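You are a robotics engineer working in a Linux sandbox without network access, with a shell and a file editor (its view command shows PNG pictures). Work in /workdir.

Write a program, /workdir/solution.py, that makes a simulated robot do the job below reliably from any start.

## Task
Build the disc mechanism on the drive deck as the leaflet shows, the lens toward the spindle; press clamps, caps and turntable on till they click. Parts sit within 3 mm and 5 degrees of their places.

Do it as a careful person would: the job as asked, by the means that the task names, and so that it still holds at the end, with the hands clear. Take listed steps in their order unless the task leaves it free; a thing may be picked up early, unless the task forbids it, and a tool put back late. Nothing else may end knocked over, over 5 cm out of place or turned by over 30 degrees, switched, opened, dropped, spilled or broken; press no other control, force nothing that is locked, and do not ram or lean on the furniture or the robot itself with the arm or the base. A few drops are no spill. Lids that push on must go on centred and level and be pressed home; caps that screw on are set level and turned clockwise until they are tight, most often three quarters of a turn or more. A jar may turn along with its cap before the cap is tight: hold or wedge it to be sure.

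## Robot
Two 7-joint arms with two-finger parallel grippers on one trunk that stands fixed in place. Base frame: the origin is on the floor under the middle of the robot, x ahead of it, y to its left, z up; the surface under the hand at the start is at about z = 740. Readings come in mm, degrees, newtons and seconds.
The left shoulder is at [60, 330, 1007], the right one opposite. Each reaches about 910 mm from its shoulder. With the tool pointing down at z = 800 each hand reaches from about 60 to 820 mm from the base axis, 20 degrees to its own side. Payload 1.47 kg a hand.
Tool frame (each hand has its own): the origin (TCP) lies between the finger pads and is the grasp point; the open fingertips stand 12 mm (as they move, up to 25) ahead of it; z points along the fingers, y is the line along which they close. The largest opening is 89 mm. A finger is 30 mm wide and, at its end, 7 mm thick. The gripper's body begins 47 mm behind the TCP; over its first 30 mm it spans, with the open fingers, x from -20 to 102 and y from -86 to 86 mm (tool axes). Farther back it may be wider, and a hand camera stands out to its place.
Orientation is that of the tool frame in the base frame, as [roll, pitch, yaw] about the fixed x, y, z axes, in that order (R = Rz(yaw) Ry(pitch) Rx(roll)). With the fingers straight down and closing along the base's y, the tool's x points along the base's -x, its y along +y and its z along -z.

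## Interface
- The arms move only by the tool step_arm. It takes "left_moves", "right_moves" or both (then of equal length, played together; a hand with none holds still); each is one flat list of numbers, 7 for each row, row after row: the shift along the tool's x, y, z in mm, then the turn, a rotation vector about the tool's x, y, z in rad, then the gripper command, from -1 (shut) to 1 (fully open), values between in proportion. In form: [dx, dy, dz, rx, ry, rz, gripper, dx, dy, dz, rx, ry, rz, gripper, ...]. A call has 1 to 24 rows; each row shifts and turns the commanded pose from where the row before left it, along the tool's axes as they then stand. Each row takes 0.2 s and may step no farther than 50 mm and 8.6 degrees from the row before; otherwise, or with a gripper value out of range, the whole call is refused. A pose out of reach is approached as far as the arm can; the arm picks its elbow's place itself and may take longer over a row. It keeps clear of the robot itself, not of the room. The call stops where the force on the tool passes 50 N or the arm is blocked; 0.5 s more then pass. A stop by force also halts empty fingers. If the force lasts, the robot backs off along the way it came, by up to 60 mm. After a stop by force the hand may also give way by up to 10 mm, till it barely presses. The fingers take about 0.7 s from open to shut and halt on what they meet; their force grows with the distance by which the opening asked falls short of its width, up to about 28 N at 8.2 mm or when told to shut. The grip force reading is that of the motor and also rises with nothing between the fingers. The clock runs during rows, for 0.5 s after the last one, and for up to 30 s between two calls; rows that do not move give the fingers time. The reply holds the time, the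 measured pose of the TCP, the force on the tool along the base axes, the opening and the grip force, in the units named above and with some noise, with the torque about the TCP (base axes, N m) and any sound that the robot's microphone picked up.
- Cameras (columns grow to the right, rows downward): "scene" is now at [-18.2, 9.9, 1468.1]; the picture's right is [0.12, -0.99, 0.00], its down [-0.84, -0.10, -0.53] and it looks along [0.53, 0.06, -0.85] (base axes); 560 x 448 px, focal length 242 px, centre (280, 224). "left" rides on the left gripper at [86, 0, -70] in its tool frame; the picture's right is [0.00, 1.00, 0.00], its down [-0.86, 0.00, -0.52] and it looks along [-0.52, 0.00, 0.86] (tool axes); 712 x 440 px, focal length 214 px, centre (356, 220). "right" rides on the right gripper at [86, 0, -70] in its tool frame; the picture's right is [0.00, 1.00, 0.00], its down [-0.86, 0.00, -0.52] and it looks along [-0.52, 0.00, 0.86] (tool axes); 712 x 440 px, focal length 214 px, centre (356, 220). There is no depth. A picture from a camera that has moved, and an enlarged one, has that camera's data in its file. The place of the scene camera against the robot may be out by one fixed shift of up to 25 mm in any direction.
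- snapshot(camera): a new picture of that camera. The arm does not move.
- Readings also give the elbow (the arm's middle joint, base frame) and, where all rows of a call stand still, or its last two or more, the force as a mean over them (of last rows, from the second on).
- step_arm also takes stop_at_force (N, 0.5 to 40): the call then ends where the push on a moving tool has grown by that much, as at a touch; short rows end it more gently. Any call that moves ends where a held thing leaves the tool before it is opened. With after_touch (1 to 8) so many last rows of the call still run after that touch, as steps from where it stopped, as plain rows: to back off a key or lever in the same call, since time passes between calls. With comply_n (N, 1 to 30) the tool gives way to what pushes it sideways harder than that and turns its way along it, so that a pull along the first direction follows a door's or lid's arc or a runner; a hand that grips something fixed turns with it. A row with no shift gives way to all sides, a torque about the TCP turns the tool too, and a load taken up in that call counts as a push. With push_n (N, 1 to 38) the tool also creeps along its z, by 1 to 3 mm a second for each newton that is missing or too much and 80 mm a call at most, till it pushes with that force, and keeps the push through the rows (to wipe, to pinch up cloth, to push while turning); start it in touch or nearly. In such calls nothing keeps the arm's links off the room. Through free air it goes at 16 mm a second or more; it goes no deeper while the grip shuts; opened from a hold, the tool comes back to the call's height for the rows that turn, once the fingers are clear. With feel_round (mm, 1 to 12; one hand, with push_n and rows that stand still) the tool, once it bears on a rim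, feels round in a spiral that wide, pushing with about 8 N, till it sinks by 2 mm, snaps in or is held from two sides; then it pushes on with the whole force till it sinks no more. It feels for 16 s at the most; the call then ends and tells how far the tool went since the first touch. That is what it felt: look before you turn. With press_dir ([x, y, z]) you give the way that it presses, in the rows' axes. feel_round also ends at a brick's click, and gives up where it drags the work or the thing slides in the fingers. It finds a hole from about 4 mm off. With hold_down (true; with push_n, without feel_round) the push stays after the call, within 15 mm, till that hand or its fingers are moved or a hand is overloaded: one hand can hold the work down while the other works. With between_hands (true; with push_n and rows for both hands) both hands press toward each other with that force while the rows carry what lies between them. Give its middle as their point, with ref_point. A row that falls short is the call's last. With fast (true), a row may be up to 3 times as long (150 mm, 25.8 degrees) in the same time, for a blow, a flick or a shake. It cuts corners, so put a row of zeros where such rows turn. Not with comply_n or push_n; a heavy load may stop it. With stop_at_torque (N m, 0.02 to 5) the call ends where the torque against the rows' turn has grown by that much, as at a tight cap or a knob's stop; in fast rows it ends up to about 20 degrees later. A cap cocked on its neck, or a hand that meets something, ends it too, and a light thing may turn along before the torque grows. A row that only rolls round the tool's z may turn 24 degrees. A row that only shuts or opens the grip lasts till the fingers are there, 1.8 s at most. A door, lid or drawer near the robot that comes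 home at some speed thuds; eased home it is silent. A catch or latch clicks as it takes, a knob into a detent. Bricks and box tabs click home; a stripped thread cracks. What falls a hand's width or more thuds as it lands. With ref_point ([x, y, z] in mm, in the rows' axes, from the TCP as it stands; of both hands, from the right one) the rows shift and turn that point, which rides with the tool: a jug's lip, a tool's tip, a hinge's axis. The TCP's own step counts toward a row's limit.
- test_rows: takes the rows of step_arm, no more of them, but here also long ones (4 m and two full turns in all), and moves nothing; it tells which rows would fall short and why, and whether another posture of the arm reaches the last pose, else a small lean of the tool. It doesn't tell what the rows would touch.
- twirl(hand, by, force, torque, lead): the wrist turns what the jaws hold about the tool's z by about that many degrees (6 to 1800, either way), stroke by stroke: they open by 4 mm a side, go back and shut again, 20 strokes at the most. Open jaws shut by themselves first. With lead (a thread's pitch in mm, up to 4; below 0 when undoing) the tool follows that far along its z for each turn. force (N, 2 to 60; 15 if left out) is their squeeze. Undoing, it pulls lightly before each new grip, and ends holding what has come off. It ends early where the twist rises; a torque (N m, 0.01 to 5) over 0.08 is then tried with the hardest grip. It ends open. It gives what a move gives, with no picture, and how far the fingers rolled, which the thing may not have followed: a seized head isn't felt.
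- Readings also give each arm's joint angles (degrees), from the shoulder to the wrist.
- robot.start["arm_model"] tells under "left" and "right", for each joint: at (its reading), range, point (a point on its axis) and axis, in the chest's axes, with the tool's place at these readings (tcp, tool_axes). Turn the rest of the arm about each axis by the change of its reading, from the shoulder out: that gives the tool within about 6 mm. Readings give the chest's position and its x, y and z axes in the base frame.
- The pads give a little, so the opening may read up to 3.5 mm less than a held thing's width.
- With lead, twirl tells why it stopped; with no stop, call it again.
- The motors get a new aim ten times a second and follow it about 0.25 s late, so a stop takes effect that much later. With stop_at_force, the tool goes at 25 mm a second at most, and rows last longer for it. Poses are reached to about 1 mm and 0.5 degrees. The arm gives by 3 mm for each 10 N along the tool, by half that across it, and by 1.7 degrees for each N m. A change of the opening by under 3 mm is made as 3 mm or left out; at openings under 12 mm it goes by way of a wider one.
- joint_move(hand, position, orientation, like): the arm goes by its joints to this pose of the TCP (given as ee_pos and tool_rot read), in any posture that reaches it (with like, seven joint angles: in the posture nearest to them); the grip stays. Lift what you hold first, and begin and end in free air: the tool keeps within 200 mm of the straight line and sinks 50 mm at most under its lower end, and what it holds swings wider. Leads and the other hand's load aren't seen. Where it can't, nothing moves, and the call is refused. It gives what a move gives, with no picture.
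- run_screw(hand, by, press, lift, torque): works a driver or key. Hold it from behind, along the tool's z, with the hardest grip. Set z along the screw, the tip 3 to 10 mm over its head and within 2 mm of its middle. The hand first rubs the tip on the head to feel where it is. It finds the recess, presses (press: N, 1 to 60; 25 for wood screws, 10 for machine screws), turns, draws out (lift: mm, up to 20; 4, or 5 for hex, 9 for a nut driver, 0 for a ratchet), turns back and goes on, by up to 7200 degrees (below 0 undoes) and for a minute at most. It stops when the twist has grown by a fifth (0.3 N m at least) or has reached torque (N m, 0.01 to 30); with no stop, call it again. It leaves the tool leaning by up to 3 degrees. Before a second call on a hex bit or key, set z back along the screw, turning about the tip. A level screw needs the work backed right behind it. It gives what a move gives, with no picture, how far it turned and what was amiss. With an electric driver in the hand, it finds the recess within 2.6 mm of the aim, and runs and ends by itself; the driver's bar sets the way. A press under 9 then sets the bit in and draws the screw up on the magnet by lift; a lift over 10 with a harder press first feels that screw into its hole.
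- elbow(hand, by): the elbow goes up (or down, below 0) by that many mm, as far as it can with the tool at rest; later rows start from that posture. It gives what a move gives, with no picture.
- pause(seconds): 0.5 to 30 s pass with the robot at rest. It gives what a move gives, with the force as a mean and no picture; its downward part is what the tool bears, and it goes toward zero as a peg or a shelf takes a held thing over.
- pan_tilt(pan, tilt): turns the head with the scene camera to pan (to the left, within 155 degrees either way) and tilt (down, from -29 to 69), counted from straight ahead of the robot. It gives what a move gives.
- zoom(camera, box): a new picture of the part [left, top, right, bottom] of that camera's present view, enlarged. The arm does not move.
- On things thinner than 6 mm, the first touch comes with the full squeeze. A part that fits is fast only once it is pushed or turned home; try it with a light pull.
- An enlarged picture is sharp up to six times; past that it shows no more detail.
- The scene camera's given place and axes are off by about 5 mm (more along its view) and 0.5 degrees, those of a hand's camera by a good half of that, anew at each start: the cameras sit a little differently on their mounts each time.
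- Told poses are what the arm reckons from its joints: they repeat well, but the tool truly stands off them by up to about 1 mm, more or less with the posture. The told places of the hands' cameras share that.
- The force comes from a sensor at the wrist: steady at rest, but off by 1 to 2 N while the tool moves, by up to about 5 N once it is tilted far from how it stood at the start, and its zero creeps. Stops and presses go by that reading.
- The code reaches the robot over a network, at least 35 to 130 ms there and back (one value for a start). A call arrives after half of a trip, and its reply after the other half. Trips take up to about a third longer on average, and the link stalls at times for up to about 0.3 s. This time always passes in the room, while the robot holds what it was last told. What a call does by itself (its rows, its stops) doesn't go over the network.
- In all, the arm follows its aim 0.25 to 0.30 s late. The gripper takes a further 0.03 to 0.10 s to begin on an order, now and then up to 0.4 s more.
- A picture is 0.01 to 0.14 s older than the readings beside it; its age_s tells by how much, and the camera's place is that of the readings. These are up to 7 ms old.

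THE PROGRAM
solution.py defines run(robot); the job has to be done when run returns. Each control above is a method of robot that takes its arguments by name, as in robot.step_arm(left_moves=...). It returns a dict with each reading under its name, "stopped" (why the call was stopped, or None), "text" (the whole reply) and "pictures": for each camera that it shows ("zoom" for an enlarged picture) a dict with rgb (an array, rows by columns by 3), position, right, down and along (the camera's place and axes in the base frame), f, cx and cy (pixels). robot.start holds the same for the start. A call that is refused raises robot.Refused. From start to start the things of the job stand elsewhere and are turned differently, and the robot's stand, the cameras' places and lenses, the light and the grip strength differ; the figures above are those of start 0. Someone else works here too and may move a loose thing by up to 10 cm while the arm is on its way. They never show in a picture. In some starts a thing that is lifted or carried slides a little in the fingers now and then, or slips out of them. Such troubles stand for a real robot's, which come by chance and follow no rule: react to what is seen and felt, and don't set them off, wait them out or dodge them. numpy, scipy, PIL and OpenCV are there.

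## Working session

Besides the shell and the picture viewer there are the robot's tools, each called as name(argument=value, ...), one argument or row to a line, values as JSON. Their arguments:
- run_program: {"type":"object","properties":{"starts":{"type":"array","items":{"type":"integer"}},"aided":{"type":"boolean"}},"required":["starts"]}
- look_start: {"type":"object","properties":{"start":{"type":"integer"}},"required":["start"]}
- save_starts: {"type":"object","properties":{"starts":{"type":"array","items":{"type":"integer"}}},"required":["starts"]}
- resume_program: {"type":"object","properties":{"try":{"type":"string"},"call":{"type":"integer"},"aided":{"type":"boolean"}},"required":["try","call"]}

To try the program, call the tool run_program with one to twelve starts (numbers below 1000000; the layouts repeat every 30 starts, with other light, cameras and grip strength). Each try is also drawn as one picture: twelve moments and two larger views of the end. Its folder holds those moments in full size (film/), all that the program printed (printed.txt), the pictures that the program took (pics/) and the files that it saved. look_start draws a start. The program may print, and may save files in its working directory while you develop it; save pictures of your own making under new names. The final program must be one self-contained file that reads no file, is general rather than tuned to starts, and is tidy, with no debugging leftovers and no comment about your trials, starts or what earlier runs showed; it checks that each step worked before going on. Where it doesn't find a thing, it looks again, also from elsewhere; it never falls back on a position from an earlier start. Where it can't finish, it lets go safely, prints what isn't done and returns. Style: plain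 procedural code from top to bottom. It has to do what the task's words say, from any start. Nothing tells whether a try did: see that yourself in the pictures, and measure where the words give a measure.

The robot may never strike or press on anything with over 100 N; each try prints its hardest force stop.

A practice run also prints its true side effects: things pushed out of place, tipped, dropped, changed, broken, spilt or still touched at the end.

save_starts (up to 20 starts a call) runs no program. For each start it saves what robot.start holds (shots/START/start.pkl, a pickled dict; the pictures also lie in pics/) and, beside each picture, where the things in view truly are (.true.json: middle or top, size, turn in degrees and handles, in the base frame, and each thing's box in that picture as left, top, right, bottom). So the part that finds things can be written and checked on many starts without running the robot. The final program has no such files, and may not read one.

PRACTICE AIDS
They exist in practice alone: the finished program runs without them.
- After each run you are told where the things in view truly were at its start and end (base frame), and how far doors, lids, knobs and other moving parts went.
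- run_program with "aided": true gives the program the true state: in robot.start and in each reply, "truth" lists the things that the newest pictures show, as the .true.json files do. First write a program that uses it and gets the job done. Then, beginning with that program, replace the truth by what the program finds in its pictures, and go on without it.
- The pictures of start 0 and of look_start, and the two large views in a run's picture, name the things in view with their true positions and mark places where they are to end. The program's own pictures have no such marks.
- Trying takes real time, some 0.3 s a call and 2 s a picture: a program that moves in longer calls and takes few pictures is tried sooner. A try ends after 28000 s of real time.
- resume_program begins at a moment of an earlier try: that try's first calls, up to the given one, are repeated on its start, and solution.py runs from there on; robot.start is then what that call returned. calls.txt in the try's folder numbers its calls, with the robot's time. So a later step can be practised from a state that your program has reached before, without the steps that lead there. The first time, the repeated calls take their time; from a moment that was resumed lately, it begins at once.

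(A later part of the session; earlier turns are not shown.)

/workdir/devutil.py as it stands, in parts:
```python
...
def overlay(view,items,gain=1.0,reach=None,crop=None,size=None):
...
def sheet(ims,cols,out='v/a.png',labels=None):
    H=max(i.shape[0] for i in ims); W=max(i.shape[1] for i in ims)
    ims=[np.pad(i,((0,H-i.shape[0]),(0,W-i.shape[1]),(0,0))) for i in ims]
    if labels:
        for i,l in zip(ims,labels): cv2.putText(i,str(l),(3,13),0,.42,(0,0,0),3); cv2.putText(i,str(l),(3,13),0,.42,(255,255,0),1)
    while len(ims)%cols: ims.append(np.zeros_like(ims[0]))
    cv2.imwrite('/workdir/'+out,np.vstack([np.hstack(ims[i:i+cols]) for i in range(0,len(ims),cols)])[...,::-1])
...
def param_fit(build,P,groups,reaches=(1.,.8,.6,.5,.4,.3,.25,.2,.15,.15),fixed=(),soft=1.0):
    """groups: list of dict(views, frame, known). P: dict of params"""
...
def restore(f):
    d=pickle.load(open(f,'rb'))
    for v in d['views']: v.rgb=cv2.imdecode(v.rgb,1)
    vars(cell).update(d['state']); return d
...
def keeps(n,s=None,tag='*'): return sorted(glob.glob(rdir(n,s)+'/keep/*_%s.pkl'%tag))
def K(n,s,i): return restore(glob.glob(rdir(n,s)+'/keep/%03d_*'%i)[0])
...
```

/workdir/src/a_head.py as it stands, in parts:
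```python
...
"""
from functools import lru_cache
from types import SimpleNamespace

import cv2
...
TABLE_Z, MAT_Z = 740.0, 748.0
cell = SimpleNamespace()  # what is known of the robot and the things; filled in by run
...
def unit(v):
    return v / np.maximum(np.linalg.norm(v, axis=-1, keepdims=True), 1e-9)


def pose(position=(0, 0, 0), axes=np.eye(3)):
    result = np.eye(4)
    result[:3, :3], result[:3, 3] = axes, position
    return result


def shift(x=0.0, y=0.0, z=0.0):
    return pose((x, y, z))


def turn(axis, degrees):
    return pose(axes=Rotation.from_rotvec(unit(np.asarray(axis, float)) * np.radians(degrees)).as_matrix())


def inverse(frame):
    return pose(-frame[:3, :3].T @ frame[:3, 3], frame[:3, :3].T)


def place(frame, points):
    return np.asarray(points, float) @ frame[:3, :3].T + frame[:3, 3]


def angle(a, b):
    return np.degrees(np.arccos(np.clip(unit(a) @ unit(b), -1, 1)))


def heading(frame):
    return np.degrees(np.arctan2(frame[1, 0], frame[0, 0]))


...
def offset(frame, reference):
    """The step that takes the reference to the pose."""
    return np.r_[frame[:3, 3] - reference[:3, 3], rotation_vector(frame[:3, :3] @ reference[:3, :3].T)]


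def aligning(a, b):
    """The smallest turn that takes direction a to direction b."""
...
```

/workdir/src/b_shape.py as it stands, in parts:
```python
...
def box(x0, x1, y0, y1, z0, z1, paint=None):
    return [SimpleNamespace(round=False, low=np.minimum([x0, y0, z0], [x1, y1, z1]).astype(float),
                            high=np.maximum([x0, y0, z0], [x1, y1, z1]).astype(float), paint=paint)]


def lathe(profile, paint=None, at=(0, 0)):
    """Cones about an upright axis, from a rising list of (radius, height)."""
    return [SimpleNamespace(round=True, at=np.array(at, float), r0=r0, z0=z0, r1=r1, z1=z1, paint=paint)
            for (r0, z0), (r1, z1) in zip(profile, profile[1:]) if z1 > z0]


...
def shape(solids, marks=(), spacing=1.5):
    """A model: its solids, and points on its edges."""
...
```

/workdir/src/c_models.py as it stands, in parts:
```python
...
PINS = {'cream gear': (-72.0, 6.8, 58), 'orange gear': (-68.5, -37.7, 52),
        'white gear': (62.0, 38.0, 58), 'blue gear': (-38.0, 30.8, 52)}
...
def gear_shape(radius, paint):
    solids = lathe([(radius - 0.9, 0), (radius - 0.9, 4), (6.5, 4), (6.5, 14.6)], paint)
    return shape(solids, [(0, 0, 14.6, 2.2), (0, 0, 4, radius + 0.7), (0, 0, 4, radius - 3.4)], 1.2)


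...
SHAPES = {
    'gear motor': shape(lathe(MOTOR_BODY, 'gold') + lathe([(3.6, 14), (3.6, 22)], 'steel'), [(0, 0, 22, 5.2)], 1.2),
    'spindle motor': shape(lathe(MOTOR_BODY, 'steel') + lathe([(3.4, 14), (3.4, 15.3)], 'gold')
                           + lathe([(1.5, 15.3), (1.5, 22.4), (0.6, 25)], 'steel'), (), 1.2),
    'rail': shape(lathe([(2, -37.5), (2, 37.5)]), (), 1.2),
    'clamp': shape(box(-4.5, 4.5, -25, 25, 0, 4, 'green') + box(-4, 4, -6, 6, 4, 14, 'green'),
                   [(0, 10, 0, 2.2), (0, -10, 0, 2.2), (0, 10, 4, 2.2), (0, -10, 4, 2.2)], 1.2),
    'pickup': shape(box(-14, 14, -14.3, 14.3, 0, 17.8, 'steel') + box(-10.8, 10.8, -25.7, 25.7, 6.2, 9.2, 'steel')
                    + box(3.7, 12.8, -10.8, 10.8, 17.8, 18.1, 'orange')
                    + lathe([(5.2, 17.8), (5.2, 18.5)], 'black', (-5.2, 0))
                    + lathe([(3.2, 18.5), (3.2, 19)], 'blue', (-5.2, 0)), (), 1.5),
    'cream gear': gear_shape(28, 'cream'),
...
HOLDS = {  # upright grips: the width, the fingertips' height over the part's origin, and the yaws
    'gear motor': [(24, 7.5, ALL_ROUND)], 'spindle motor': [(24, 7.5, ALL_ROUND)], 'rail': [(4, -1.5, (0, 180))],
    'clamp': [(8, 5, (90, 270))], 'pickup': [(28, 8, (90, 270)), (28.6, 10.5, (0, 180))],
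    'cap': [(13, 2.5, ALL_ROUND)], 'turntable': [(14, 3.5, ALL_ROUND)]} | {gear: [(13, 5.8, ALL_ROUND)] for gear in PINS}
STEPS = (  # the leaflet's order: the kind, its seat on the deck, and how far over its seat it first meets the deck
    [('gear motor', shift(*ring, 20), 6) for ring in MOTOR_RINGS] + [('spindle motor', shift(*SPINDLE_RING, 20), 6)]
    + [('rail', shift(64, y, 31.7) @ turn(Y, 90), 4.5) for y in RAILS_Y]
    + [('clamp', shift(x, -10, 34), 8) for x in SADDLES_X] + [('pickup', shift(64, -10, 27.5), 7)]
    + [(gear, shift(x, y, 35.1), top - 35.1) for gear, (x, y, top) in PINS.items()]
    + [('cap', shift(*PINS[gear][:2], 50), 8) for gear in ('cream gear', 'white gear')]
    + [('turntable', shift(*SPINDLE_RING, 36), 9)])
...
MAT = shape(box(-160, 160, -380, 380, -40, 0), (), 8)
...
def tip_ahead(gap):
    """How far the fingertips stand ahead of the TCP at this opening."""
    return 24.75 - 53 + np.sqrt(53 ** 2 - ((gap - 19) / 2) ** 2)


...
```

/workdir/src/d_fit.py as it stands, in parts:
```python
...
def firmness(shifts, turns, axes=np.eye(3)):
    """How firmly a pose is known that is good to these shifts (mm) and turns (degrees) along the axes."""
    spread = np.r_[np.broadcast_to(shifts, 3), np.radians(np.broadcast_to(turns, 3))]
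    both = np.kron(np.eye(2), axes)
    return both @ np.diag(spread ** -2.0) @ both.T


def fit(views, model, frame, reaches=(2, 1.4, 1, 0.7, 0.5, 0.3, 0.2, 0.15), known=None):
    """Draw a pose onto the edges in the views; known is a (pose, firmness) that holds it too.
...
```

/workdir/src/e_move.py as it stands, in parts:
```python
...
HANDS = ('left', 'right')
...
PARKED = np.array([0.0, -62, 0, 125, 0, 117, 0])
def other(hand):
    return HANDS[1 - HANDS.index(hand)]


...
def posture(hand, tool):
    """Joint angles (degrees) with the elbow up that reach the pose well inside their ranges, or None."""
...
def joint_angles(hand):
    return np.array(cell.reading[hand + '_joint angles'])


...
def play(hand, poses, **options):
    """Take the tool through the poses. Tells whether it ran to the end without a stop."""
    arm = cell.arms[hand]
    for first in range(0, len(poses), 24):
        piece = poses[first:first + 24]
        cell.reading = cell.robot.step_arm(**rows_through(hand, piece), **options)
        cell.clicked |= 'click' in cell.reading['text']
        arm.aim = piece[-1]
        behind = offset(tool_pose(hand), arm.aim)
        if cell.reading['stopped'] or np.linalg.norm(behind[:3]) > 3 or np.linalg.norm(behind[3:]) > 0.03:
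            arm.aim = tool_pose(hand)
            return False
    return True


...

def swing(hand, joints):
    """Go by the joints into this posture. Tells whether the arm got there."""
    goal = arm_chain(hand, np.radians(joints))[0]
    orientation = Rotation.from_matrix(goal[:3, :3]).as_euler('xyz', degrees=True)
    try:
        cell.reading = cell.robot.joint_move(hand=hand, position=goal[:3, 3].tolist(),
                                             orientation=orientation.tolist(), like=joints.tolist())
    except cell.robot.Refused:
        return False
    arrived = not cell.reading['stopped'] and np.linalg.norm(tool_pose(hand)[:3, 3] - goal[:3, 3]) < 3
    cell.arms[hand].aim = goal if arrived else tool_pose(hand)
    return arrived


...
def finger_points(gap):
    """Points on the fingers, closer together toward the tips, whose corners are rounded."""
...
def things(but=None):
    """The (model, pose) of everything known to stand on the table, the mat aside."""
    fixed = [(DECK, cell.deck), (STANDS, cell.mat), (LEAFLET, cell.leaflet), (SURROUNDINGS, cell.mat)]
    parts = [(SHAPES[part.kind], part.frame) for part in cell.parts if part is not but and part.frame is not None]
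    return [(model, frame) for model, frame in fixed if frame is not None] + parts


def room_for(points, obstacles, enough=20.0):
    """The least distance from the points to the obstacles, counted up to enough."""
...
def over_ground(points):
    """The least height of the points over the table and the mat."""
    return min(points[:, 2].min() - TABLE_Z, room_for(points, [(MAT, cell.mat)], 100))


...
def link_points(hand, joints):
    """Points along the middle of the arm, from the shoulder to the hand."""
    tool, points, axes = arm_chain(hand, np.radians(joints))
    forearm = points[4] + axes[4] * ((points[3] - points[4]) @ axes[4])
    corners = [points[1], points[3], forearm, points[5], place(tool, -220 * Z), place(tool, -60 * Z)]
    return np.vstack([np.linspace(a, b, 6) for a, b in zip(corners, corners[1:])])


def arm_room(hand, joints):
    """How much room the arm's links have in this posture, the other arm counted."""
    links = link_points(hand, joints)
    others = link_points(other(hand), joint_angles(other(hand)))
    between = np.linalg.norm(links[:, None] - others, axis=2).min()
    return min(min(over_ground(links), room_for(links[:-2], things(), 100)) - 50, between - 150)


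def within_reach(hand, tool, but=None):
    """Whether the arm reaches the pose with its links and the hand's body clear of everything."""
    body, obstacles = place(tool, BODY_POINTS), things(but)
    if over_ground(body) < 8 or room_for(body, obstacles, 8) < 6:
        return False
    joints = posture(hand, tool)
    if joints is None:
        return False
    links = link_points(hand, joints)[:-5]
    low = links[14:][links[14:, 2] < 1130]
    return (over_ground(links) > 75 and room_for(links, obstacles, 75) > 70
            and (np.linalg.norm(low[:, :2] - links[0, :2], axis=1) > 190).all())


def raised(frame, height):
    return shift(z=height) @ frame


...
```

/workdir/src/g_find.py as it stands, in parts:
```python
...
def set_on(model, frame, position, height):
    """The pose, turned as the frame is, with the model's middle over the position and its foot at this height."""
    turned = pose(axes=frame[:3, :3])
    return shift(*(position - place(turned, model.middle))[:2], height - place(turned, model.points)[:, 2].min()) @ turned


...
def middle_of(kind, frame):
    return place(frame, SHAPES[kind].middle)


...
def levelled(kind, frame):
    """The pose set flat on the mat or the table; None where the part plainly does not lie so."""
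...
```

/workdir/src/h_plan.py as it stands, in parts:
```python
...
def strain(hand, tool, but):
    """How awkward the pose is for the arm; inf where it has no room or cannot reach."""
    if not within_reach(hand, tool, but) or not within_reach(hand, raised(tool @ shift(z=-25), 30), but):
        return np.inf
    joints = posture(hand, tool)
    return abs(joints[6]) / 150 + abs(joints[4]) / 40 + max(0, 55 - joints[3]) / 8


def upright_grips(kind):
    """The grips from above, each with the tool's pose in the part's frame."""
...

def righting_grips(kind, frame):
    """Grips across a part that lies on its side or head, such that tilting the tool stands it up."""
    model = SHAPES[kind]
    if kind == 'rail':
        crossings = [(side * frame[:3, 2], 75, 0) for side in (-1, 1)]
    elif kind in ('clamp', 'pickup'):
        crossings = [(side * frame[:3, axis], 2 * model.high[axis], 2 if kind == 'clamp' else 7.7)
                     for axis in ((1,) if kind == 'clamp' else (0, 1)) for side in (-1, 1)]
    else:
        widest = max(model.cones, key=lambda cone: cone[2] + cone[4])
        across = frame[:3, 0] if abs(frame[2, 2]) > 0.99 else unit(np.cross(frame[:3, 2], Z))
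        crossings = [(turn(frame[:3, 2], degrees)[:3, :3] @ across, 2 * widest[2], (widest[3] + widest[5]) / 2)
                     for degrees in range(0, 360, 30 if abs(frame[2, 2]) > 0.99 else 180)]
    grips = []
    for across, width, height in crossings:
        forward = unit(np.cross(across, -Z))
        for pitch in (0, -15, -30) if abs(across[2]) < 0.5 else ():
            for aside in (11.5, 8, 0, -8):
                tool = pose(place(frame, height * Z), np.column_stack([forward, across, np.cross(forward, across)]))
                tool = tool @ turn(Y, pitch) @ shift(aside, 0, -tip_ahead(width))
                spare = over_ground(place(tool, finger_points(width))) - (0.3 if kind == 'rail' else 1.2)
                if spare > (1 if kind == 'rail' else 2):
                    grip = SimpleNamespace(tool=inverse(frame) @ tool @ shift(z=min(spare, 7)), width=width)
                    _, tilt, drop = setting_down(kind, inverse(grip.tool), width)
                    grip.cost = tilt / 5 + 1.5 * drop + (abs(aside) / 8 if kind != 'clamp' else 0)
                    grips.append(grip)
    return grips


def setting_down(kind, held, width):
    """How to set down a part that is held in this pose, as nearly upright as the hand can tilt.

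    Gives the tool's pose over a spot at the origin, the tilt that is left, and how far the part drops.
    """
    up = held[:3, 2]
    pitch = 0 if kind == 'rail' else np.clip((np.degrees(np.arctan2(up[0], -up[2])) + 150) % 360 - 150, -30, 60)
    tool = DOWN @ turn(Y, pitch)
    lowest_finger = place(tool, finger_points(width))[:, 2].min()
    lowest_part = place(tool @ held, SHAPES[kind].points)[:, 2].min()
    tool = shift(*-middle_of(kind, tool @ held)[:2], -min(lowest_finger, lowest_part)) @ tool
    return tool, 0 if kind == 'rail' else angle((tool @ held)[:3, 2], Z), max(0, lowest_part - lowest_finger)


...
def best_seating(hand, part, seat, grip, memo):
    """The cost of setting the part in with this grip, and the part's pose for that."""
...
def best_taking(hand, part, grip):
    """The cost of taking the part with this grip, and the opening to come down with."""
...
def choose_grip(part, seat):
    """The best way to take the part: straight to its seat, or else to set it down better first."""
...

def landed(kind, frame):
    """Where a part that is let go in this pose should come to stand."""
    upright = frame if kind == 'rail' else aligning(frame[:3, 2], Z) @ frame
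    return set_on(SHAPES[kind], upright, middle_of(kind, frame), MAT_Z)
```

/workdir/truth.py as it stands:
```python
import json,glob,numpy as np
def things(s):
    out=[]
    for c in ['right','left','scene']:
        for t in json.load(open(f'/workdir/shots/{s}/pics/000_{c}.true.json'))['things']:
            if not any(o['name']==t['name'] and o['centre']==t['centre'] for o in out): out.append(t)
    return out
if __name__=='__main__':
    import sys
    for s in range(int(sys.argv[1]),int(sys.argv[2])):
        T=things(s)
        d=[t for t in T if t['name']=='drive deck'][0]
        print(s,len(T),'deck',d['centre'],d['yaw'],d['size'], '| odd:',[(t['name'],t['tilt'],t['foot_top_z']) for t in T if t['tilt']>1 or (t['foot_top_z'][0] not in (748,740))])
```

```bash
cd /workdir
cat > t10.py <<'E'
from devutil import *
ims=[];L=[]
for f in keeps(15,0,'placed')+keeps(15,0,'hover'):
    d=restore(f); v=d['views'][0]
    ims.append(overlay(v,[(SHAPES[d['kind']],d['frame'])],1.5,0.3,1.4,300)); L.append(d['tag']+' '+d['kind'])
sheet(ims[:20],5,labels=L)
E
python3 t10.py
```

```text
(no output)
```

View /workdir/v/a.png

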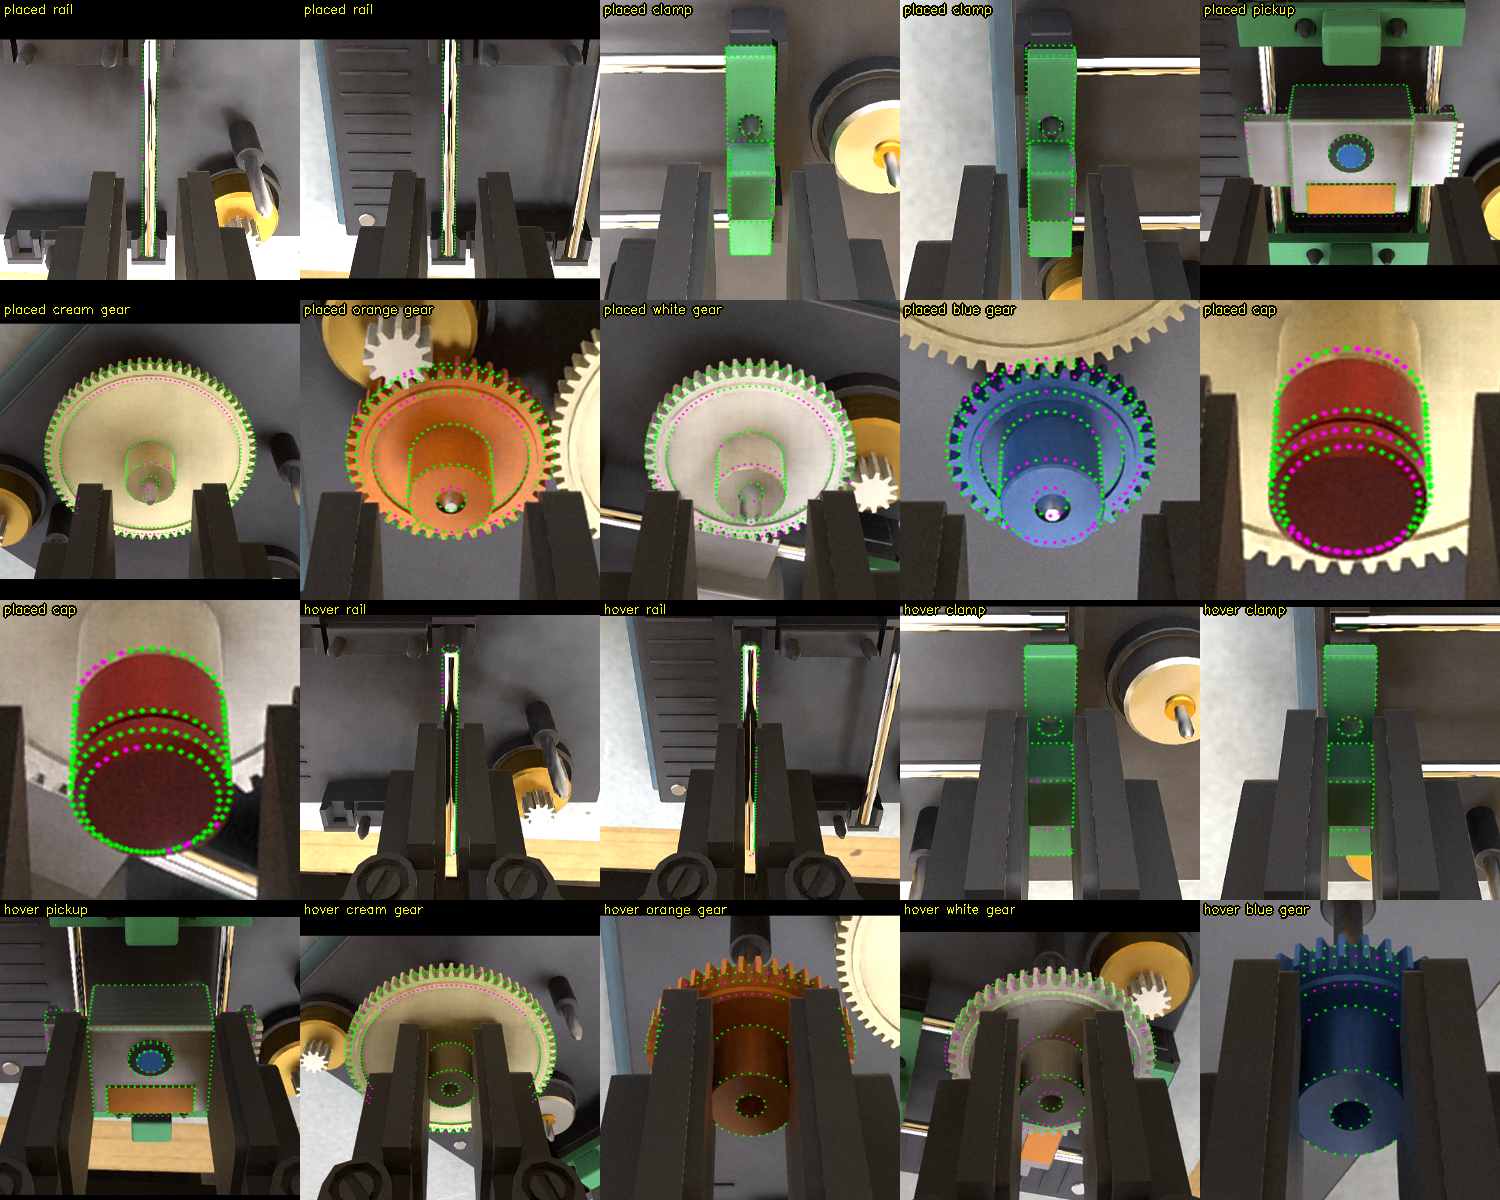

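```bash
cd /workdir && export OMP_NUM_THREADS=1 OPENBLAS_NUM_THREADS=1 && cat > t10.py <<'E'
from devutil import *
for t in true_things(0): print(t['name'],t['size'],t['foot_top_z'],t['tilt'])
ims=[]
for kind in ['pickup','white gear']:
  for tag in ['last','placed']:
    for f in keeps(15,0,tag):
        d=restore(f)
        if d['kind']==kind: ims.append(np.clip(d['views'][0].rgb*1.3,0,255).astype('u1')[:,80:-80]); print(ims[-1].shape)
sheet(ims,2)
E
python3 t10.py
```

```text
drive deck [224.0, 144.0, 58.0] [748.0, 806.0] 0
silver spindle motor [24.0, 24.0, 25.0] [748.0, 773.0] 0
gold gear motor [24.0, 24.0, 22.0] [748.0, 770.0] 0
gold gear motor [24.0, 24.0, 22.0] [748.0, 770.0] 0
large cream gear [56.0, 56.0, 15.0] [748.0, 763.0] 0
white gear [40.0, 40.0, 15.0] [748.0, 763.0] 0
orange gear [32.0, 32.0, 15.0] [748.0, 763.0] 0
small blue gear [26.0, 26.0, 15.0] [748.0, 763.0] 0
steel guide rail [75.0, 4.0, 4.0] [748.0, 752.0] 0
steel guide rail [75.0, 4.0, 4.0] [748.0, 752.0] 0
laser pickup [28.0, 52.0, 19.0] [748.0, 767.0] 0
red gear cap [13.0, 13.0, 12.0] [740.0, 752.0] 0
red gear cap [13.0, 13.0, 12.0] [748.0, 760.0] 0
green rail clamp [9.0, 50.0, 14.0] [748.0, 757.0] 90
green rail clamp [9.0, 50.0, 14.0] [748.0, 757.0] 90
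black turntable [28.0, 28.0, 14.0] [738.0, 766.0] 24
(440, 552, 3)
(440, 552, 3)
(440, 552, 3)
(440, 552, 3)
```

View /workdir/v/a.png

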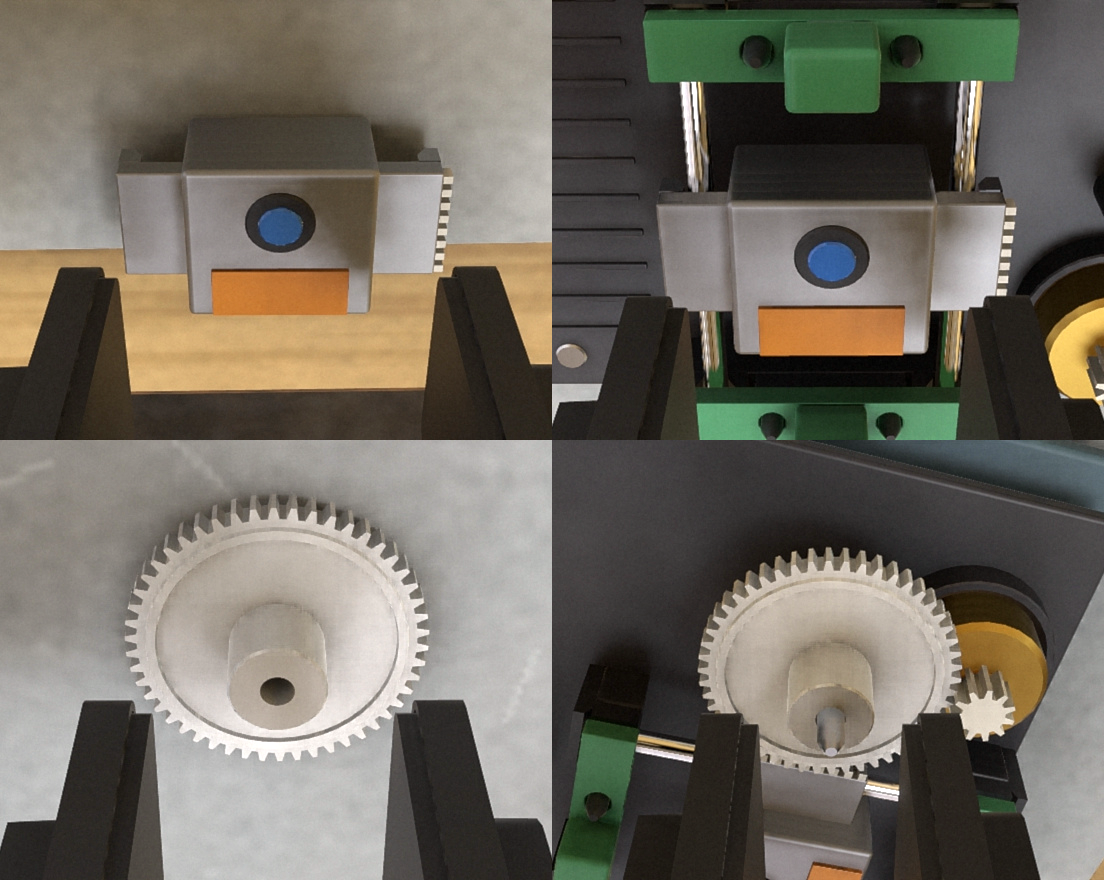

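```bash
cd /workdir && export OMP_NUM_THREADS=1 OPENBLAS_NUM_THREADS=1 && cat > t11.py <<'E'
from devutil import *
def groups(kind,runs):
    G=[]
    for n,s in runs:
      for tag in ['examine','last','placed']:
        for f in keeps(n,s,tag):
            d=restore(f)
            if d['kind']!=kind: continue
            fr=d['frame']
            if fit(d['views'],SHAPES[kind],fr,(0.5,0.3))[1]<.4: continue
            if tag=='examine':
                fl=levelled(kind,fr)
                if fl is None: continue
                fr=fl
            G.append(dict(views=d['views'],frame=fr,known=(fr,firmness((2,2,.05 if tag!='placed' else 2),(.05,.05,3))),tag=tag,f0=fr))
    return G
runs=[(15,0)]
ims=[]
for kind,R in [('cream gear',28),('orange gear',16),('white gear',20),('blue gear',13)]:
    def b(p): return shape(lathe([(R-p.root,0),(R-p.root,4),(p.hub,4),(p.hub,p.H)]),[(0,0,p.H,p.bore),(0,0,p.zr,R-p.rim),(0,0,4,R+p.tip)],1.0)
    G=groups(kind,runs)
    P,M=param_fit(b,dict(root=.9,hub=6.5 if R>13 else 6,H=15,bore=2.2,zr=4.4,rim=3.4,tip=.7),G,reaches=(.5,.4,.3,.25,.2,.15,.15,.1,.1))
    print(kind,[(g['tag'],offset(g['frame'],g['f0'])[:3].round(2)) for g in G])
    ims+=[overlay(g['views'][0],[(M,g['frame'])],1.3,0.15,1.15,380) for g in G if g['tag']=='last']
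kind='pickup'
def b(p): return shape(box(-p.a,p.a,-p.b,p.b,0,p.H)+box(-p.c,p.c,-p.d,p.d,p.z0,p.z1)+box(p.o0,p.o1,-p.oy,p.oy,p.H,p.H+.4)+lathe([(p.r1,p.H),(p.r1,p.H+.8)],at=(p.lx,0))+lathe([(p.r2,p.H+.8),(p.r2,p.H+1)],at=(p.lx,0)),(),1.2)
G=groups(kind,runs)
P,M=param_fit(b,dict(a=14,b=15,H=18,c=10.8,d=25.7,z0=7,z1=10,o0=3.7,o1=12.8,oy=10.8,r1=5.4,r2=3.4,lx=-5.2),G)
print(kind,[(g['tag'],offset(g['frame'],g['f0'])[:3].round(2)) for g in G])
ims+=[overlay(v,[(M,g['frame'])],1.3,0.15,1.15,380) for g in G for v in g['views']]
sheet(ims,4)
E
python3 t11.py
```

```text
root=0.80 hub=6.39 H=14.86 bore=2.15 zr=4.81 rim=3.43 tip=0.71 | q 0.67
cream gear [('examine', array([-0.02,  0.02,  0.05])), ('last', array([0.01, 0.01, 0.01])), ('placed', array([-0.02,  0.22,  0.17]))]
root=0.84 hub=6.44 H=14.79 bore=2.17 zr=4.93 rim=3.45 tip=0.68 | q 0.65
orange gear [('examine', array([-0.02,  0.02,  0.09])), ('last', array([0.09, 0.04, 0.  ])), ('placed', array([0.  , 0.03, 0.5 ]))]
root=0.79 hub=6.48 H=14.67 bore=2.15 zr=4.78 rim=3.41 tip=0.74 | q 0.70
white gear [('examine', array([0.02, 0.04, 0.01])), ('last', array([0.03, 0.  , 0.  ])), ('placed', array([0.04, 0.21, 0.48]))]
root=0.84 hub=6.46 H=14.74 bore=2.16 zr=4.85 rim=3.45 tip=0.68 | q 0.62
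blue gear [('examine', array([-0.05,  0.  ,  0.04])), ('last', array([0.09, 0.02, 0.  ])), ('placed', array([-0.13, -0.39,  0.56]))]
a=13.36 b=14.85 H=18.30 c=10.43 d=25.75 z0=9.75 z1=11.51 o0=4.10 o1=13.54 oy=11.02 r1=5.34 r2=3.31 lx=-4.79 | q 0.63
pickup [('examine', array([0.58, 0.08, 0.01])), ('last', array([ 0.76,  0.11, -0.  ])), ('placed', array([ 0.21, -0.03, -0.98]))]
```

View /workdir/v/a.png

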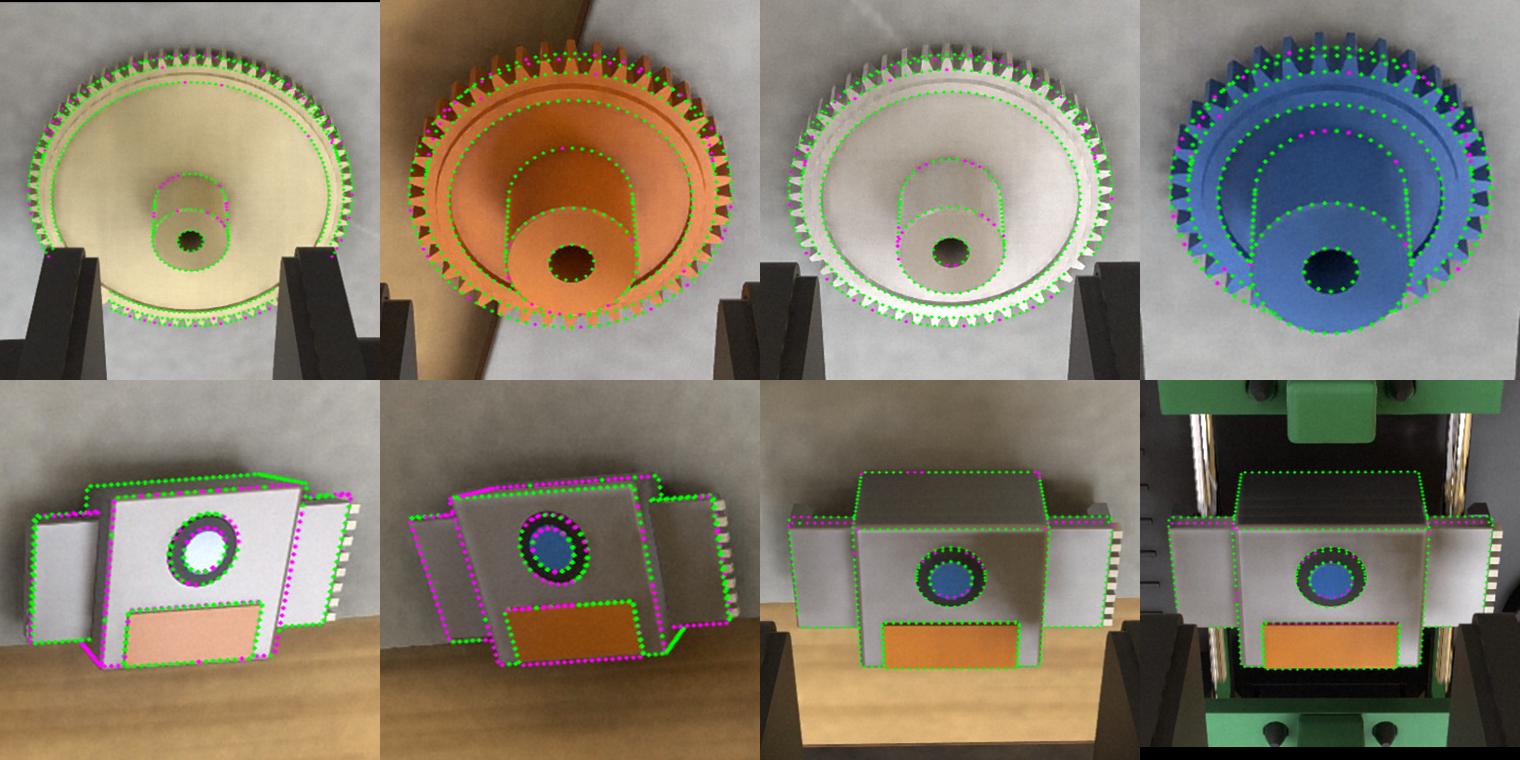

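```bash
cd /workdir && export OMP_NUM_THREADS=1 OPENBLAS_NUM_THREADS=1 && cat > t12.py <<'E'
exec(open('t11.py').read().split("ims=[]")[0])
kind='pickup'
def b(p): return shape(box(-p.a,p.a,-p.b,p.b,0,p.H)+box(-p.c,p.c,-p.d,p.d,p.z1-p.t,p.z1)+box(p.o0,p.o1,-p.oy,p.oy,p.H,p.H+.6)+lathe([(p.r1,p.H),(p.r1,p.H+p.lh)],at=(p.lx,0)),[(p.lx,0,p.H+p.lh+.05,p.r2)],1.2)
ims=[]
for H,z1 in [(15,9),(17,11),(19,13)]:
    G=groups(kind,runs)
    for g in G: g['known']=(g['f0'],firmness((2,2,.3 if g['tag']!='placed' else 2),(.05,.05,3)))
    P,M=param_fit(b,dict(a=14,b=15,H=H,c=10.8,d=25.7,t=3,z1=z1,o0=4,o1=13,oy=11,r1=5.4,r2=3.4,lx=-5,lh=1),G,reaches=(1.5,1.5,1.2,1.2,1,1,.8,.8,.6,.5,.4,.3,.3,.25,.2,.15,.15),soft=.3)
    print(kind,[(g['tag'],offset(g['frame'],g['f0'])[:3].round(2)) for g in G])
    ims+=[overlay(v,[(M,g['frame'])],1.3,0.15,1.15,340) for g in G for v in g['views']]
sheet(ims,4)
E
python3 t12.py
```

```text
a=13.52 b=14.98 H=15.00 c=10.05 d=25.90 t=3.00 z1=10.26 o0=4.66 o1=14.36 oy=11.17 r1=5.26 r2=3.45 lx=-5.00 lh=2.53 | q 0.52
pickup [('examine', array([0.44, 0.26, 1.16])), ('last', array([-0.63, -0.07,  0.24])), ('placed', array([-0.18, -0.12,  0.56]))]
a=13.54 b=14.84 H=18.20 c=10.02 d=25.74 t=3.00 z1=11.79 o0=4.07 o1=13.06 oy=11.03 r1=5.47 r2=3.33 lx=-4.89 lh=0.36 | q 0.65
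pickup [('examine', array([ 0.42,  0.21, -0.09])), ('last', array([0.53, 0.11, 0.09])), ('placed', array([ 0.01, -0.05, -0.9 ]))]
a=13.54 b=14.84 H=18.21 c=10.02 d=25.73 t=3.00 z1=11.79 o0=4.07 o1=13.06 oy=11.03 r1=5.47 r2=3.32 lx=-4.87 lh=0.34 | q 0.64
pickup [('examine', array([ 0.43,  0.21, -0.08])), ('last', array([0.54, 0.11, 0.1 ])), ('placed', array([ 0.03, -0.05, -0.89]))]
```

View /workdir/v/a.png

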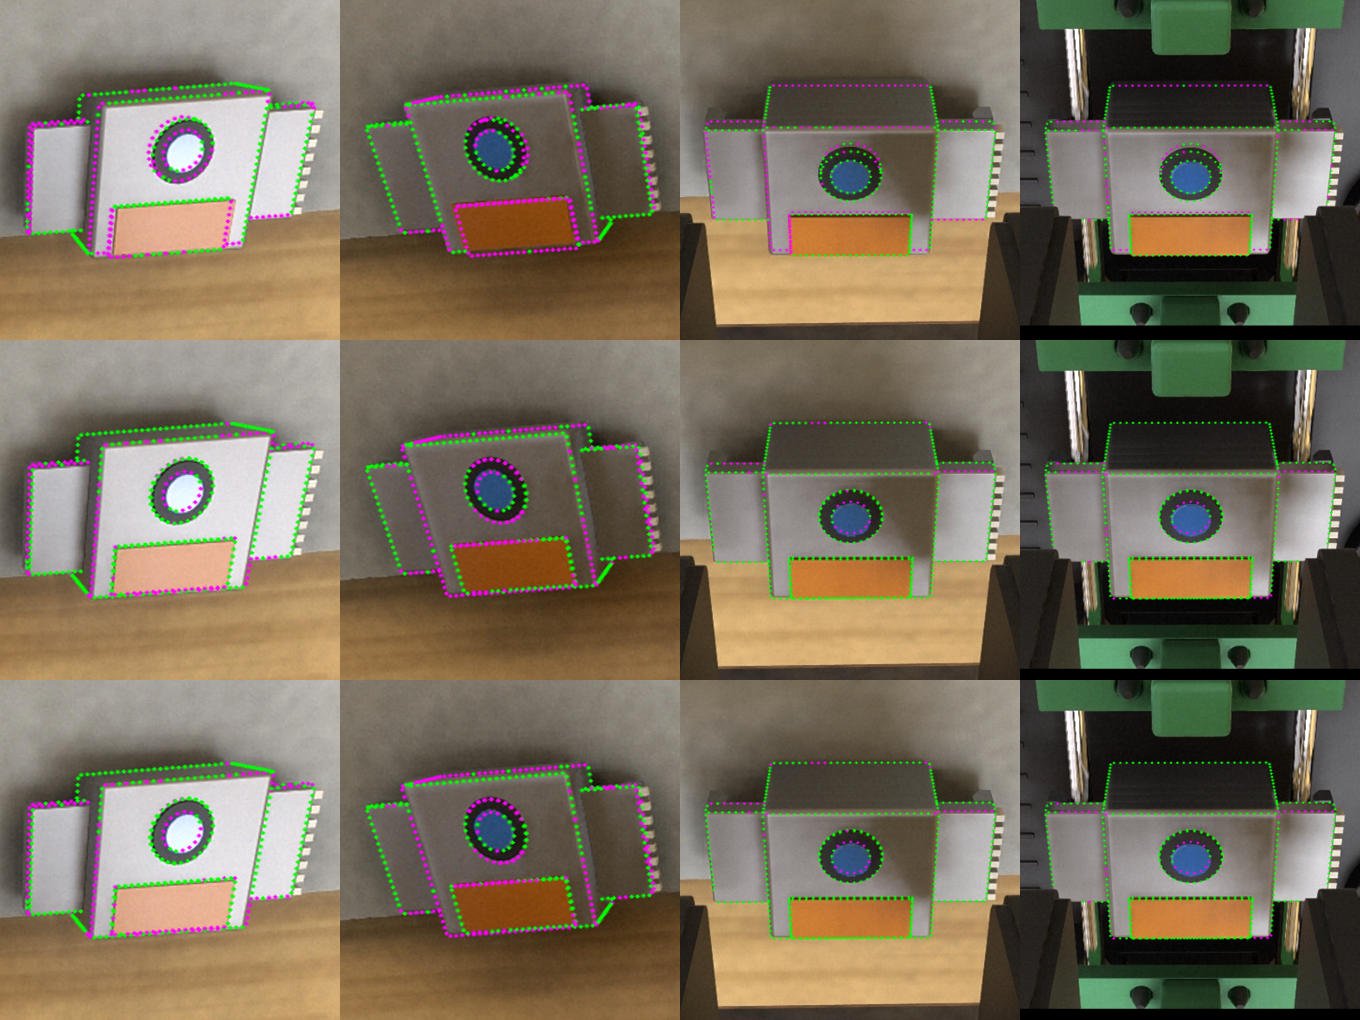

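```bash
cd /workdir && python3 - <<'E'
def sub(f,a,b,n=1):
    s=open('src/'+f).read(); assert s.count(a)>=1,(f,a); open('src/'+f,'w').write(s.replace(a,b))
sub('c_models.py','''    solids = lathe([(radius - 0.9, 0), (radius - 0.9, 4), (6.5, 4), (6.5, 14.6)], paint)
    return shape(solids, [(0, 0, 14.6, 2.2), (0, 0, 4, radius + 0.7), (0, 0, 4, radius - 3.4)], 1.2)''',
'''    solids = lathe([(radius - 0.8, 0), (radius - 0.8, 4), (6.45, 4), (6.45, 14.8)], paint)
    return shape(solids, [(0, 0, 14.8, 2.15), (0, 0, 4, radius + 0.7), (0, 0, 4.85, radius - 3.45)], 1.2)''')
sub('c_models.py','''shape(box(-14, 14, -14.3, 14.3, 0, 17.8, 'steel') + box(-10.8, 10.8, -25.7, 25.7, 6.2, 9.2, 'steel')
                    + box(3.7, 12.8, -10.8, 10.8, 17.8, 18.1, 'orange')
                    + lathe([(5.2, 17.8), (5.2, 18.5)], 'black', (-5.2, 0))
                    + lathe([(3.2, 18.5), (3.2, 19)], 'blue', (-5.2, 0)), (), 1.5),''',
'''shape(box(-13.7, 13.7, -14.9, 14.9, 0, 18, 'steel') + box(-10.1, 10.1, -25.8, 25.8, 8.4, 11.6, 'steel')
                    + box(4.1, 13.1, -11, 11, 18, 18.7, 'orange')
                    + lathe([(5.4, 18), (5.4, 18.6)], 'black', (-4.9, 0))
                    + lathe([(3.3, 18.6), (3.3, 18.8)], 'blue', (-4.9, 0)), (), 1.5),''')
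sub('c_models.py',"box(-4, 4, -6, 6, 4, 14, 'green')","box(-4.3, 4.3, -6, 6, 4, 13.9, 'green')")
sub('c_models.py',"'clamp': [(8, 5, (90, 270))], 'pickup': [(28, 8, (90, 270)), (28.6, 10.5, (0, 180))],","'clamp': [(9, 5.5, (90, 270))], 'pickup': [(30, 12.8, (0, 180)), (28, 8, (90, 270))],")
sub('c_models.py',"shift(64, -10, 27.5), 7)","shift(64, -10, 26), 8)")
sub('c_models.py',"shift(*PINS[gear][:2], 50), 8)","shift(*PINS[gear][:2], 51), 7)")
sub('c_models.py',"(gear, shift(x, y, 35.1), top - 35.1)","(gear, shift(x, y, 35.4), top - 35.4)")
sub('e_move.py',"cell.clicked |= 'click' in cell.reading['text']","cell.clicked |= 'snap' in cell.reading['text'] or 'click' in cell.reading['text']")
sub('e_move.py','''def swing(hand, joints):
    """Go by the joints into this posture. Tells whether the arm got there."""''','''def swing(hand, joints, halvings=2):
    """Go by the joints into this posture, in halves if that is refused. Tells whether the arm got there."""''')
sub('e_move.py','''    except cell.robot.Refused:
        return False
''','''    except cell.robot.Refused:
        return halvings > 0 and all(swing(hand, end, halvings - 1) for end in ((joint_angles(hand) + joints) / 2, joints))
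''')
sub('e_move.py','''def arm_room(hand, joints):
    """How much room the arm's links have in this posture, the other arm counted."""
    links = link_points(hand, joints)
    others = link_points(other(hand), joint_angles(other(hand)))
    between = np.linalg.norm(links[:, None] - others, axis=2).min()
    return min(min(over_ground(links), room_for(links[:-2], things(), 100)) - 50, between - 150)
''','''def between_arms(hand, links, other_joints):
    return np.linalg.norm(links[:, None] - link_points(other(hand), other_joints), axis=2).min() - 150


def arm_room(hand, joints):
    """How much room the arm's links have in this posture, the other arm counted."""
    links = link_points(hand, joints)
    return min(over_ground(links) - 50, room_for(links[:-2], things(), 100) - 50,
               between_arms(hand, links, joint_angles(other(hand))))
''')
sub('e_move.py','''    links = link_points(hand, joints)[:-5]
    low = links[14:][links[14:, 2] < 1130]
    return (over_ground(links) > 75 and room_for(links, obstacles, 75) > 70
''','''    links = link_points(hand, joints)
    low = links[14:-5][links[14:-5, 2] < 1130]
    return (over_ground(links[:-5]) > 75 and room_for(links[:-5], obstacles, 75) > 70 and between_arms(hand, links, PARKED) > 40
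''')
E
export OMP_NUM_THREADS=1 OPENBLAS_NUM_THREADS=1; cat > t10.py <<'E'
from devutil import *
d=K(15,0,71)
part=cell.parts[-1]; part.frame=d['frame']
print(joint_angles('left'))
tool=part.frame@[g for g in upright_grips('turntable') if g.cost==0][18].tool
for g in upright_grips('turntable')[::9]:
    tool=part.frame@g.tool
    for h in HANDS:
        j=posture(h,raised(tool@shift(z=-30),20))
        if j is not None: print(h,round(heading(tool)),j.round(),round(between_arms(h,link_points(h,j),PARKED)),round(arm_room(h,j)),strain(h,tool,part))
p=choose_grip(part,STEPS[-1][1]); print(p)
E
python3 t10.py
```

```text
[ 2.000e-01 -6.190e+01 -1.000e-01  1.249e+02  0.000e+00  1.170e+02
 -6.400e+00]
right 180 [ 79.  51.  -0.  69. -26.  59. -88.] -24 -24 inf
right -133 [  79.   51.   -0.   69.  -26.   59. -133.] -24 -24 inf
right -47 [ 79.  51.  -0.  69. -26.  59. 137.] -24 -24 inf
right 0 [ 79.  51.  -0.  69. -26.  59.  92.] -24 -24 inf
right 47 [ 79.  51.  -0.  69. -26.  59.  47.] -24 -24 inf
right 90 [ 79.  51.  -0.  69. -26.  59.   2.] -24 -24 inf
right 133 [ 79.  51.  -0.  69. -26.  59. -43.] -24 -24 inf
None
```

```bash
cd /workdir && cat > sub.py <<'E'
def sub(f,a,b):
    s=open('/workdir/src/'+f).read(); assert s.count(a)==1,(f,s.count(a),a); open('/workdir/src/'+f,'w').write(s.replace(a,b))
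def redo(f,name,new):
    """replace the top-level function `name` by the text"""
    import re
    s=open('/workdir/src/'+f).read(); i=s.index('def %s('%name); m=re.search(r'\n\n\n',s[i:]); j=i+m.end() if m else len(s)
    open('/workdir/src/'+f,'w').write(s[:i]+(new.strip('\n')+'\n\n\n' if new.strip() else '')+s[j:])
E
python3 - <<'E'
from sub import *
redo('h_plan.py','righting_grips','''
def crossings(kind, frame):
    """Where fingers can close across a part that lies anyhow: direction, width and height along its axis."""
    if kind == 'rail':
        found = [(frame[:3, 2], 75, 0)]
    elif kind == 'clamp':
        found = [(frame[:3, 1], 50, 2), (frame[:3, 2], 14, 7), (frame[:3, 0], 9, 5)]
    elif kind == 'pickup':
        found = [(frame[:3, 0], 28, 9), (frame[:3, 1], 52, 10)]
    else:
        widest, hold = max(SHAPES[kind].cones, key=lambda cone: cone[2] + cone[4]), HOLDS[kind][0]
        places = [(2 * widest[2], (widest[3] + widest[5]) / 2)] + [(hold[0], hold[1] + 5)] * int(hold[0] < 2 * widest[2])
        on_end = abs(frame[2, 2]) > 0.99
        across = frame[:3, 0] if on_end else unit(np.cross(frame[:3, 2], Z))
        found = [(turn(frame[:3, 2], degrees)[:3, :3] @ across, *spot)
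                 for degrees in range(0, 180, 30 if on_end else 180) for spot in places]
    return [(side * across, width, height) for across, width, height in found for side in (-1, 1) if abs(across[2]) < 0.5]


def righting_grips(kind, frame):
    """Grips across a part that leans or lies on its side or head, such that tilting the tool stands it up."""
    grips, margin = [], 0.3 if kind == 'rail' else 1.2
    for across, width, height in crossings(kind, frame):
        forward = unit(np.cross(across, -Z))
        above = pose(place(frame, height * Z), np.column_stack([forward, across, np.cross(forward, across)]))
        for pitch, aside in product((0, -15, -30), (11.5, 8, 0, -8)):
            tool = above @ turn(Y, pitch) @ shift(aside, 0, -tip_ahead(width))
            depth = min(7, over_ground(place(tool, finger_points(width))) - margin)
            while depth > 1 and room_for(place(tool @ shift(z=depth), finger_points(width + 4)), [(SHAPES[kind], frame)]) < 1:
                depth -= 1
            if depth > (1 if kind == 'rail' else 2):
                grip = SimpleNamespace(tool=inverse(frame) @ tool @ shift(z=depth), width=width)
                _, tilt, drop = setting_down(kind, inverse(grip.tool), width)
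                grip.cost = tilt / 5 + 1.5 * drop + 4 / depth + (abs(aside) / 8 if kind != 'clamp' else 0)
                grips.append(grip)
    return grips
''')
sub('a_head.py','from functools import lru_cache\n','from functools import lru_cache\nfrom itertools import product\n')
sub('h_plan.py',"pitch = 0 if kind == 'rail' else np.clip(","pitch = 0 if abs(up[1]) > 0.7 or kind == 'rail' else np.clip(")
redo('h_plan.py','landed','''
def landed(kind, frame):
    """Where a part that is let go in this pose should come to lie."""
    resting = aligning(frame[:3, 2], Z if frame[2, 2] > 0.7 else frame[:3, 2] * [1, 1, 0]) @ frame
    return set_on(SHAPES[kind], resting, middle_of(kind, frame), MAT_Z)
''')
redo('h_plan.py','choose_grip','''
def past_trouble(part, hand, tool):
    """The cost that earlier failures lay on this hand, and on grips like this one."""
    return sum(1.5 + 3 * (angle(tool[:3, 1], failed[:3, 1]) < 25) for failed_hand, failed in part.failed if failed_hand == hand)


def choose_grip(part, seat):
    """The best way to take the part: straight to its seat, or else to set it down better first."""
    upright = [grip for grip in upright_grips(part.kind) if (part.frame @ grip.tool)[2, 2] < -0.7]
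    memo, best = {}, SimpleNamespace(cost=np.inf)
    for direct, detour in ((True, 0), (False, 12)):
        grips = upright + ([] if direct or best.cost < detour else righting_grips(part.kind, part.frame))
        for grip, hand in product(sorted(grips, key=lambda grip: grip.cost), HANDS):
            cost = detour + grip.cost + cell.arms[hand].parked + past_trouble(part, hand, part.frame @ grip.tool)
            if cost + 3.5 > best.cost:
                continue
            seating, home = best_seating(hand, part, seat, grip, memo) if direct else (1, None)
            taking, opening = best_taking(hand, part, grip) if cost + seating + 2.5 < best.cost else (np.inf, None)
            if cost + seating + taking < best.cost:
                best = SimpleNamespace(cost=cost + seating + taking, hand=hand, tool=grip.tool, width=grip.width,
                                       opening=opening, home=home)
    return best if best.cost < np.inf else None
''')
E
export OMP_NUM_THREADS=1 OPENBLAS_NUM_THREADS=1; python3 t10.py | tail -5; cat t4.py
```

```text
        -1.04407595e-02],
       [-3.86216347e-01,  3.06509409e-19, -9.22408225e-01,
         3.04290973e+01],
       [ 0.00000000e+00,  0.00000000e+00,  0.00000000e+00,
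         1.00000000e+00]]), width=14, opening=26, home=None)
from devutil import *
import devutil
for s in map(int,sys.argv[1:]):
    vs=tiles(s)
    f='v/parts%d.pkl'%s
    if os.path.exists(f): cell.parts=pickle.load(open(f,'rb'))
    else:
        cell.parts=[SimpleNamespace(kind=kind, frame=None, seat=None, failed=[]) for kind, _, _ in STEPS]
        identify(vs,False); pickle.dump(cell.parts,open(f,'wb'))
    out=[]; t0=time.time()
    for part,(k,seat,e) in zip(cell.parts,STEPS):
        p=choose_grip(part,seat); o=k[:4]
        if p is not None and p.home is None:
            arm=cell.arms[p.hand]; arm.grip=inverse(p.tool); arm.width=p.width; arm.aim=part.frame@p.tool
            o+=' %s%.0f t%.0f d%.1f>'%(p.hand[0],p.cost,*setting_down(k,arm.grip,p.width)[1:])
            t=next(free_spots(p.hand,part,seat),None)
            if t is None: o+='NOSPOT'; p=None
            else:
                o+='(%.0f)'%np.linalg.norm(t[:2,3]-arm.aim[:2,3])
                part.frame=landed(k,t@arm.grip); p=choose_grip(part,seat)
        o+=' NONE' if p is None else ' %s%.0f%s'%(p.hand[0],p.cost,'' if p.home is not None else ' AGAIN')
        if p: 
            for h in HANDS: cell.arms[h].parked=h!=p.hand
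        part.frame=cell.deck@seat; out.append(o)
    print(s,'%.0fs'%(time.time()-t0),'; '.join(out))
```

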